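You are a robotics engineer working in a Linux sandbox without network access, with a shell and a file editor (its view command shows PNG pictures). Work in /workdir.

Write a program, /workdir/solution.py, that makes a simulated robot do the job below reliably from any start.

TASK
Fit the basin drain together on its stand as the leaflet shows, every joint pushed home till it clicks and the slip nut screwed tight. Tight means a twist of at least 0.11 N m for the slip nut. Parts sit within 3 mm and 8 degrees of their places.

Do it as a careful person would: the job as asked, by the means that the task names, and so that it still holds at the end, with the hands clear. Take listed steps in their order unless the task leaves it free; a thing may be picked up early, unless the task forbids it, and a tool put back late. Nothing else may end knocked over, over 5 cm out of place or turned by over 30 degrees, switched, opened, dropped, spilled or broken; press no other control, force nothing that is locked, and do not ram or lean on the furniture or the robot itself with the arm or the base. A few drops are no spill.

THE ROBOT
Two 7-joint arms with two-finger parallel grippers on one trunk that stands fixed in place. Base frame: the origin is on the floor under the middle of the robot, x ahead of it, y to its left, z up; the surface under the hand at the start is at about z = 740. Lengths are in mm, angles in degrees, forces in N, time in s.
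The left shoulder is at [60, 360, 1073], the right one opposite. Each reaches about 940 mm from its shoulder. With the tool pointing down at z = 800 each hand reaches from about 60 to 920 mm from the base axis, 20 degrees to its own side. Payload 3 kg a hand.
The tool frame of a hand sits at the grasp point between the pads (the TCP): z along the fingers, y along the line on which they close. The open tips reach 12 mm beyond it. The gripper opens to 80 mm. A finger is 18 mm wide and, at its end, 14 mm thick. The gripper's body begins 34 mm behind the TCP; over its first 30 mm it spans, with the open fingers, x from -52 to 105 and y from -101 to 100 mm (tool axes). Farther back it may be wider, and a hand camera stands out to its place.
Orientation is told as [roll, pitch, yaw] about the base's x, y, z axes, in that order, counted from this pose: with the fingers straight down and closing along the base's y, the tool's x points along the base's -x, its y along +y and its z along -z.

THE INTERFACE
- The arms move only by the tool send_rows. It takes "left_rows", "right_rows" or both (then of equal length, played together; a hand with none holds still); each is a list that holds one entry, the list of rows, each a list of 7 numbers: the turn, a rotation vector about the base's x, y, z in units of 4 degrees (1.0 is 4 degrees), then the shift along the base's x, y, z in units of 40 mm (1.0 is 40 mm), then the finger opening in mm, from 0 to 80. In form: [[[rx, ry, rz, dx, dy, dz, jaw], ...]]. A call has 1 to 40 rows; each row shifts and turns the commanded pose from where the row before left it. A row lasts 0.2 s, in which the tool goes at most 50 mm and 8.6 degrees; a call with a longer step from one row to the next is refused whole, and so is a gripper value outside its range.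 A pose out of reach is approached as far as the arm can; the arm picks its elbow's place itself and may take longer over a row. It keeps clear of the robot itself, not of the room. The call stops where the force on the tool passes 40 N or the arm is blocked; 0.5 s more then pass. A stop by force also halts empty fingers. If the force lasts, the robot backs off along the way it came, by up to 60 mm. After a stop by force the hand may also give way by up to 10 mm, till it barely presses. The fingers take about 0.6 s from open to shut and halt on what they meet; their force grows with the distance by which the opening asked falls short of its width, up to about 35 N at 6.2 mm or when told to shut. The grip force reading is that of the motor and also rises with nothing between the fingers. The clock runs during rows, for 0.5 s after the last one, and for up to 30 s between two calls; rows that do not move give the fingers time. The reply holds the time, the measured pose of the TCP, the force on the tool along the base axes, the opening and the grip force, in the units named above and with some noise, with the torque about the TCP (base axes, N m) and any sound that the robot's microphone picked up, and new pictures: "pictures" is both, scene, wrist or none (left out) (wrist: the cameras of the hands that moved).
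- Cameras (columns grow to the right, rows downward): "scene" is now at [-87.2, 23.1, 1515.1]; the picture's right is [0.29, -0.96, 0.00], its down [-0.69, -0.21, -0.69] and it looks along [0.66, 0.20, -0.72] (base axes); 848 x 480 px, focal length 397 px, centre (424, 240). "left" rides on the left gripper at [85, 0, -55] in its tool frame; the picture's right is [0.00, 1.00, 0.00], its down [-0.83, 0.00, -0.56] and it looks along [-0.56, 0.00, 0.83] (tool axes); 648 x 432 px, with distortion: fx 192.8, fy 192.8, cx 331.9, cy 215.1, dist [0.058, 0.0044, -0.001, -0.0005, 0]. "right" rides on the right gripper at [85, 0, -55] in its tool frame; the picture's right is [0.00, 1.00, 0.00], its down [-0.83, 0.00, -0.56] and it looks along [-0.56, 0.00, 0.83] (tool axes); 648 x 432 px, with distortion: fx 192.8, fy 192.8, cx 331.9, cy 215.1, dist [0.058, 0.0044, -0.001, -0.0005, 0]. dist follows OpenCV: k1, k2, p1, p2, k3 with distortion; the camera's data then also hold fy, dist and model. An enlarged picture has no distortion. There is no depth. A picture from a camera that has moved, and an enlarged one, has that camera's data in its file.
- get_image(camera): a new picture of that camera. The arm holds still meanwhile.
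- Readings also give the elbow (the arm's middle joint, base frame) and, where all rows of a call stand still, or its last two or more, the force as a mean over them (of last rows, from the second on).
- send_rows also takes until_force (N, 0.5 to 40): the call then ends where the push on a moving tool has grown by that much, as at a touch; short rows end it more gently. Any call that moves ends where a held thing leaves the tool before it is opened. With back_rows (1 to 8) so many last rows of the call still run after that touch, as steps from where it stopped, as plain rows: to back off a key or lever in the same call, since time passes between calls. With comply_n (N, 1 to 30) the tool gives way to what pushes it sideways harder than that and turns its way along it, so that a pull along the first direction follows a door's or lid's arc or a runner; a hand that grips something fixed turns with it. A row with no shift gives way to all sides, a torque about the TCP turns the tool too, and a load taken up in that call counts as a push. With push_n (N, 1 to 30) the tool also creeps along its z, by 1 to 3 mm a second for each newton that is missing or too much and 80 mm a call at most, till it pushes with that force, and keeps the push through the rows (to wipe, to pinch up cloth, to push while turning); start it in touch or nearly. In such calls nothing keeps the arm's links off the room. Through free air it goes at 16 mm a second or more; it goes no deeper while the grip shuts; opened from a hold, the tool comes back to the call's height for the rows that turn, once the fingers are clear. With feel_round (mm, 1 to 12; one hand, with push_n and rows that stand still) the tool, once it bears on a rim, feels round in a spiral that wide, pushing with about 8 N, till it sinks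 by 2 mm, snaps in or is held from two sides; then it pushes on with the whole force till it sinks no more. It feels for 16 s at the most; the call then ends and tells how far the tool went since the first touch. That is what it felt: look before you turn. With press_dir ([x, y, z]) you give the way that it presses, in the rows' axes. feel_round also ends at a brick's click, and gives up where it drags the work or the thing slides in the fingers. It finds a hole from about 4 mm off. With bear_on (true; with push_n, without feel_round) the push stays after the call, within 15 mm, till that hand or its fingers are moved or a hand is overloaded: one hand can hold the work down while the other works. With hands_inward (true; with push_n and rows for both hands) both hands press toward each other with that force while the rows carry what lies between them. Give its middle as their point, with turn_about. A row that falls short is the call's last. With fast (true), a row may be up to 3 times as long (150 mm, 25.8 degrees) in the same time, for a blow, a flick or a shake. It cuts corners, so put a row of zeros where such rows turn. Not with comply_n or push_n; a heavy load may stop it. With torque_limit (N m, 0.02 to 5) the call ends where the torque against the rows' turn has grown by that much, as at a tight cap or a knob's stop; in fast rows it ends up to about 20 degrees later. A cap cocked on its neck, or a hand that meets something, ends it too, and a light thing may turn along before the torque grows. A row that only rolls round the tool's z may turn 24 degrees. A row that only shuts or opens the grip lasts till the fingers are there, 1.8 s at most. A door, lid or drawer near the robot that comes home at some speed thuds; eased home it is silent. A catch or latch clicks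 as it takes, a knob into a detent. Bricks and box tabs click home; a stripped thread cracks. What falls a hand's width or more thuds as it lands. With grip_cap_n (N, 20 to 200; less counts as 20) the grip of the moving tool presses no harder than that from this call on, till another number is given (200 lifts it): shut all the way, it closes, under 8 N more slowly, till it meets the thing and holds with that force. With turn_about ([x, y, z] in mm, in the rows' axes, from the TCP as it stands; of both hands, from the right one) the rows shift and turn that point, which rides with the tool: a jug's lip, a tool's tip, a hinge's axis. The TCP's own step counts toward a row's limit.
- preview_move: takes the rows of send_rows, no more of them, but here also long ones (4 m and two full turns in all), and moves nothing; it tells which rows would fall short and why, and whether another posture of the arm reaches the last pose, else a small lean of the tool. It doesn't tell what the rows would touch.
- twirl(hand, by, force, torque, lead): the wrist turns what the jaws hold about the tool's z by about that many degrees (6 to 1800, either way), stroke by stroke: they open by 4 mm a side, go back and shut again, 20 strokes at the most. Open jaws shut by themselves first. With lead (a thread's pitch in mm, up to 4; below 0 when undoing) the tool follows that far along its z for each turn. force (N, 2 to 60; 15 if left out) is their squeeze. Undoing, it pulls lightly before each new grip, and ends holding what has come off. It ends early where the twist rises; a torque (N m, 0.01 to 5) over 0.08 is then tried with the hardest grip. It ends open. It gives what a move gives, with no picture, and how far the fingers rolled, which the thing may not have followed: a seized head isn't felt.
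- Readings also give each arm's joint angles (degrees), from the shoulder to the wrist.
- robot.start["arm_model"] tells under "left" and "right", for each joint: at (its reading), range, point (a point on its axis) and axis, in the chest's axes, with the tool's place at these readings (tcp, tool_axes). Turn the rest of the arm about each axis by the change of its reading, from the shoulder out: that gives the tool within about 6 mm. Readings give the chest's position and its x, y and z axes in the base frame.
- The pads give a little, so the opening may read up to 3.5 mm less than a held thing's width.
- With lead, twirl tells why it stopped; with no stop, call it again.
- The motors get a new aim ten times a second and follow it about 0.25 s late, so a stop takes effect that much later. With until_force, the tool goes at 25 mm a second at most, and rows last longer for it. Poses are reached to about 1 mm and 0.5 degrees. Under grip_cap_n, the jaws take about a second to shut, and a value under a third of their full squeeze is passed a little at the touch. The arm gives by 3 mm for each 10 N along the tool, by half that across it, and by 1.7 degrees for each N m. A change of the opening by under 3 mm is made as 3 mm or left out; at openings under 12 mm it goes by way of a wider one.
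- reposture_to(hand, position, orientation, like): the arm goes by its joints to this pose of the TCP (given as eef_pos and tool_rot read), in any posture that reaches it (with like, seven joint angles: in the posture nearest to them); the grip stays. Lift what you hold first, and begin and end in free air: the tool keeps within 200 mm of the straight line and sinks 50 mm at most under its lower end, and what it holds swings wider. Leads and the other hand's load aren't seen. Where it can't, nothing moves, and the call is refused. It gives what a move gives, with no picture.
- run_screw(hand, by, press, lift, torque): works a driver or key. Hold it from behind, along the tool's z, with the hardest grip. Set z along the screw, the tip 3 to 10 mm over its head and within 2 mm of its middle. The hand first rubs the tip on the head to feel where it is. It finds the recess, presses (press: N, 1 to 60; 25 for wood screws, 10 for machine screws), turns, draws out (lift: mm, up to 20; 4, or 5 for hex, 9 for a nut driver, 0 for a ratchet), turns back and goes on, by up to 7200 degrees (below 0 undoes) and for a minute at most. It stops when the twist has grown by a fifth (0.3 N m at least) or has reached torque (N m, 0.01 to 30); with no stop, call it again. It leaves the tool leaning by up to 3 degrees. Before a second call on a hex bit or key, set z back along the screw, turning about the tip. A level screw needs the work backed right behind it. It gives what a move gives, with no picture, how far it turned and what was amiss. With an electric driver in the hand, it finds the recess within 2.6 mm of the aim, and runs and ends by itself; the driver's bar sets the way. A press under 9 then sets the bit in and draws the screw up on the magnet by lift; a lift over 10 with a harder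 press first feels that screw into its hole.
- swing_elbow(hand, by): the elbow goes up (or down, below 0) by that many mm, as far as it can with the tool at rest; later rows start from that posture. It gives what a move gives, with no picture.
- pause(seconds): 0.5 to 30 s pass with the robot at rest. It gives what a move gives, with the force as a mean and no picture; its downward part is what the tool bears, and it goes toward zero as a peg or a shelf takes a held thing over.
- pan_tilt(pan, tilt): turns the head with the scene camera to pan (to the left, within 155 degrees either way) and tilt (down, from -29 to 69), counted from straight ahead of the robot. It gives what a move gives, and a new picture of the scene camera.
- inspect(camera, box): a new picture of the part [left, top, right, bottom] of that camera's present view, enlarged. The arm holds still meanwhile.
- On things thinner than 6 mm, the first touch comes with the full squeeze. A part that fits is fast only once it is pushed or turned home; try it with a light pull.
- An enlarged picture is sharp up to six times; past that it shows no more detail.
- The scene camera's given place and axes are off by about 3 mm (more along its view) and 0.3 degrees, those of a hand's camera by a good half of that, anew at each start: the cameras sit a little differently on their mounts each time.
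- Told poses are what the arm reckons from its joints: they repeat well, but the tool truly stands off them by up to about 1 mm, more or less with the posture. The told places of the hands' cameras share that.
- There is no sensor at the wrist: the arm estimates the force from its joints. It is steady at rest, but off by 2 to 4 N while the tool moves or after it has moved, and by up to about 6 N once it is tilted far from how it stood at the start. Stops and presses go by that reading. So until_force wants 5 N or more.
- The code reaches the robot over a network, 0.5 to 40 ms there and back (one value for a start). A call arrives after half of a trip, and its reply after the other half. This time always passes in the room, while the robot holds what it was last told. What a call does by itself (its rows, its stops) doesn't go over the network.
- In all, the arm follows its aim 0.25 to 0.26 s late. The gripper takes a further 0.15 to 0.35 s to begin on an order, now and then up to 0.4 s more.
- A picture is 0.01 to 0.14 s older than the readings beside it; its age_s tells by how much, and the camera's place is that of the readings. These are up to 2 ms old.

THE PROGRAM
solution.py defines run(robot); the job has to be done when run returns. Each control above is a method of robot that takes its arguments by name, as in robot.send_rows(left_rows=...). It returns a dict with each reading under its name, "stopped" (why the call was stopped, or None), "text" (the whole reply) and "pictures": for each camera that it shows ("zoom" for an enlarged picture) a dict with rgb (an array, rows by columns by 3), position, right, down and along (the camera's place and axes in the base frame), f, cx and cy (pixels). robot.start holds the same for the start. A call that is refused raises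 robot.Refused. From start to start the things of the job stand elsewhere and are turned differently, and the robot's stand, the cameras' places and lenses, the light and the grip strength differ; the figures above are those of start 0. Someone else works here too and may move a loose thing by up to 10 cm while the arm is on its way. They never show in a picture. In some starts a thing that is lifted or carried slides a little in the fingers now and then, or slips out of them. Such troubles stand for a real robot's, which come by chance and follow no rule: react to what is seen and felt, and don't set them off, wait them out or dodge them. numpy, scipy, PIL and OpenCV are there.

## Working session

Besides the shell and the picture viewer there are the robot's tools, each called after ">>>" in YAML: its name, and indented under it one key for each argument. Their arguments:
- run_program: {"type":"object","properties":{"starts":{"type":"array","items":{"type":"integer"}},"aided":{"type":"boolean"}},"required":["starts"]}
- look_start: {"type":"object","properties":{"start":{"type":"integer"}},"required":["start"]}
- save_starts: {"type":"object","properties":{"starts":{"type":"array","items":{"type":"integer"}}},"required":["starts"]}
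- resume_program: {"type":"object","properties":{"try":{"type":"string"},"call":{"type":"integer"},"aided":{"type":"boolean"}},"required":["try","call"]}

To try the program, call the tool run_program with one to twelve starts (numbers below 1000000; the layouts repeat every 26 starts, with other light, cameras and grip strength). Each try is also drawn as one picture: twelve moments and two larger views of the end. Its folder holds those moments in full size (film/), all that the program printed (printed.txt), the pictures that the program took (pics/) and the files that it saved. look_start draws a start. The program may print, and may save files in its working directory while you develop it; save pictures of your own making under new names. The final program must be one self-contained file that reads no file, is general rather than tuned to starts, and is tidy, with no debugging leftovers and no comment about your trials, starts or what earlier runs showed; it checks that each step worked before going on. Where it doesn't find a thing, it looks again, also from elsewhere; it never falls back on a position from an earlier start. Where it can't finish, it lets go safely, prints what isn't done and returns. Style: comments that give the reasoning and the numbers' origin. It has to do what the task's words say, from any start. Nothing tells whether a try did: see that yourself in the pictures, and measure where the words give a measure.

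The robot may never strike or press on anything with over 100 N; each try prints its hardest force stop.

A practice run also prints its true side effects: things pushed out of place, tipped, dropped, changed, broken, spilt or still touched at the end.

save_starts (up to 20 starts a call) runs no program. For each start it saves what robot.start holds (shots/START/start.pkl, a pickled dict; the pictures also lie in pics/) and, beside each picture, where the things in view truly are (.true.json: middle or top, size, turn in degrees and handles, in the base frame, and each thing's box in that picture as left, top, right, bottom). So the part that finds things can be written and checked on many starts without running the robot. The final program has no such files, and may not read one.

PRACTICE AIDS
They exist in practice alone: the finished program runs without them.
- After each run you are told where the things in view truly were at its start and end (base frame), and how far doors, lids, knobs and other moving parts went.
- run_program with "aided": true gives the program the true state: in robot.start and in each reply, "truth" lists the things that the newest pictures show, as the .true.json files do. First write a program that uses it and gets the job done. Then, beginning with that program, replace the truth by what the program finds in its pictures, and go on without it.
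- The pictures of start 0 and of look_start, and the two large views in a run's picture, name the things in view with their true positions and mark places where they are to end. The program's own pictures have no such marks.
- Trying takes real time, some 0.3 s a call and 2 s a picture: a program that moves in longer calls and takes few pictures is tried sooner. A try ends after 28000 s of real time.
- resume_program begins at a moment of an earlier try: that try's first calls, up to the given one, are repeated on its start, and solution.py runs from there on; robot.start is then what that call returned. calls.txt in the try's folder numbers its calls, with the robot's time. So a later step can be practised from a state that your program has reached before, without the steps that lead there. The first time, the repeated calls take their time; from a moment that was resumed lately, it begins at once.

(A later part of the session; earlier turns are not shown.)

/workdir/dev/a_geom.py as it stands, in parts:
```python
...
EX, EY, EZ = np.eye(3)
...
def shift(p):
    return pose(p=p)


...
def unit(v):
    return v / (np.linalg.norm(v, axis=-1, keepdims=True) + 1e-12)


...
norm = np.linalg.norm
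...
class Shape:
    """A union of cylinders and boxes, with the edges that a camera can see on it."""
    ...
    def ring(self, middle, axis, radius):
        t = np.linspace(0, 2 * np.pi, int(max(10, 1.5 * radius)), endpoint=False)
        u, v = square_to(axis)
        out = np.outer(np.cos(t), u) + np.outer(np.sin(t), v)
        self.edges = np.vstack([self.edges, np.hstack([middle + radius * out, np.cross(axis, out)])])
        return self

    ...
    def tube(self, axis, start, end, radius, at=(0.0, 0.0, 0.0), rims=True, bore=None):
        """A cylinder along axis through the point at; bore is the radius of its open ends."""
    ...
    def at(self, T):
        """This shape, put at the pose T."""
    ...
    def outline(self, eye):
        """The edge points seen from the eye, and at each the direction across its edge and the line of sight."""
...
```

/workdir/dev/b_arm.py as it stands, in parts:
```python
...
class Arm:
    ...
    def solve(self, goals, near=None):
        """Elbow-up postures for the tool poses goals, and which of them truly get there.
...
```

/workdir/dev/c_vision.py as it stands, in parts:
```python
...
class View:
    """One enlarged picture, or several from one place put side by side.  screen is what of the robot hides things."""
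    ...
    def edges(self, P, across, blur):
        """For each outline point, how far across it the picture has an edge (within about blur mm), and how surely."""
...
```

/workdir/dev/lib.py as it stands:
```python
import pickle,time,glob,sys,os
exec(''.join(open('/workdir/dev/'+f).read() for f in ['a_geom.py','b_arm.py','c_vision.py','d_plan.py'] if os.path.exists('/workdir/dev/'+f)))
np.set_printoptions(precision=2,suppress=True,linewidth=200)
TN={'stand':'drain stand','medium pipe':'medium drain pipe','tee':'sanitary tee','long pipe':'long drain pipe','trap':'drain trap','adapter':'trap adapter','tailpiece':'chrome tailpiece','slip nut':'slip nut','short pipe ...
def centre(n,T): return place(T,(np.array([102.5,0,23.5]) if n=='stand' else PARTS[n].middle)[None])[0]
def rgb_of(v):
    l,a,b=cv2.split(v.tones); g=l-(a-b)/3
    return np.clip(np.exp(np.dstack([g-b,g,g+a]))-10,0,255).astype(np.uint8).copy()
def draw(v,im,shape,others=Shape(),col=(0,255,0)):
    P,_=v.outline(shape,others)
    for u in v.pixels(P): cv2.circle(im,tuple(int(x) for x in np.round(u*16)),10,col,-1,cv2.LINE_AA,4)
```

```bash
cd /workdir/dev; cat > p1.py <<'E'
from lib import *
import json
from scipy.optimize import minimize
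def load(f):
    d=json.load(open(f+'.json')); d['rgb']=cv2.imread(f+'.png')[...,::-1]; return d
def strength(v,sh,blur):
    P,a=v.outline(sh,Shape()); off,sure=v.edges(P,a,blur); return P,off,sure
def fit(make,p0,views,names,fixed=()):
    p=np.array(p0,float); ts=[np.array(t,float) for _,t in views]
    for blur in (1.2,0.9,0.7,0.5,0.5,0.4,0.4):
        rows=[];rhs=[]
        n=len(p)+3*len(views)
        for i,(v,_) in enumerate(views):
            sh=make(p).at(shift(ts[i])); 
            def raw(sh):
                c,a,r=sh.limbs[:,:3],sh.limbs[:,3:6],sh.limbs[:,6:]; w=v.eye-c; w=w-a*(w*a).sum(1,keepdims=True); k=r/norm(w,axis=1,keepdims=True)
                t,s=k*unit(w),np.sqrt(1-k*k)*np.cross(a,unit(w)); return np.vstack([sh.edges[:,:3],c+r*(t+s),c+r*(t-s)])
            R=raw(sh); P,a=v.outline(sh,Shape()); idx=cdist(P,R).argmin(1); off,sure=v.edges(P,a,blur)
            J=np.zeros((len(P),n)); J[:,len(p)+3*i:len(p)+3*i+3]=a
            for k in range(len(p)):
                q=p.copy(); q[k]+=1e-4; R2=raw(make(q).at(shift(ts[i])))
                if R2.shape==R.shape: J[:,k]=((R2-R)[idx]*a).sum(1)*1e4
            rows.append(J*np.sqrt(sure)[:,None]); rhs.append(off*np.sqrt(sure))
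        J=np.vstack(rows); b=np.concatenate(rhs); reg=np.r_[[1e4 if nm in fixed else 0.5 for nm in names],[0.01]*(3*len(views))]
        x=np.linalg.solve(J.T@J+np.diag(reg),1.2*J.T@b); p+=x[:len(p)]
        for i in range(len(views)): ts[i]+=x[len(p)+3*i:len(p)+3*i+3]
    print(dict(zip(names,p.round(2).tolist())),[t.round(1) for t in ts],b.std())
    ims=[]
    for (v,_),t in zip(views,ts):
        im=np.clip(rgb_of(v).astype(float)**0.6*12,0,255).astype(np.uint8); draw(v,im,make(p).at(shift(t))); ims.append(cv2.resize(im,(648,432)))
    return np.hstack(ims)
A='../runs/016_start18/pics/'; B='../runs/018_start18/pics/'
def adapter(p):
    rb,rs,z0,rc,z1,rt,ro,ri=p
    return Shape().tube(EZ,1.2,z0,rs,rims=False).ring(1.2*EZ,EZ,rs).tube(EZ,0,1.2,rb,rims=False).tube(EZ,z0,z1,rc).tube(EZ,z1,45,rt,rims=False).ring(46*EZ,EZ,ro).ring(46*EZ,EZ,ri)
i1=fit(adapter,[22.5,24,19,27.3,33.6,21.2,20.3,17.6],[(View([load(A+'190_zoom')]),(567,483,779.5)),(View([load(A+'197_zoom')]),(734,45.8,888.5))],'rb rs z0 rc z1 rt ro ri'.split(),('rc','rb'))
def cap(p):
    r,z1,rt,zg=p
    return Shape().tube(EZ,0,z1,r).ring(20*EZ,EZ,rt).ring(zg*EZ,EZ,r+0.01)
i2=fit(cap,[27.6,18.7,26.3,15.5],[(View([load(B+'315_zoom')]),(597.4,624.3,780.4)),(View([load(B+'321_zoom')]),(736.6,286,1000.8))],'r z1 rt zg'.split(),('r',))
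cv2.imwrite('/tmp/m.png',np.vstack([i1,i2]))
E
python3 p1.py
```

```text
{'rb': 22.5, 'rs': 24.11, 'z0': 19.74, 'rc': 27.3, 'z1': 32.01, 'rt': 21.41, 'ro': 19.79, 'ri': 17.81} [array([566.8, 482.9, 781.1]), array([733.8,  46.1, 889.9])] 0.14610851447363288
{'r': 27.6, 'z1': 19.86, 'rt': 27.65, 'zg': 16.64} [array([597.7, 623.8, 781.3]), array([ 736.6,  286. , 1000.4])] 0.15947622209834428
```

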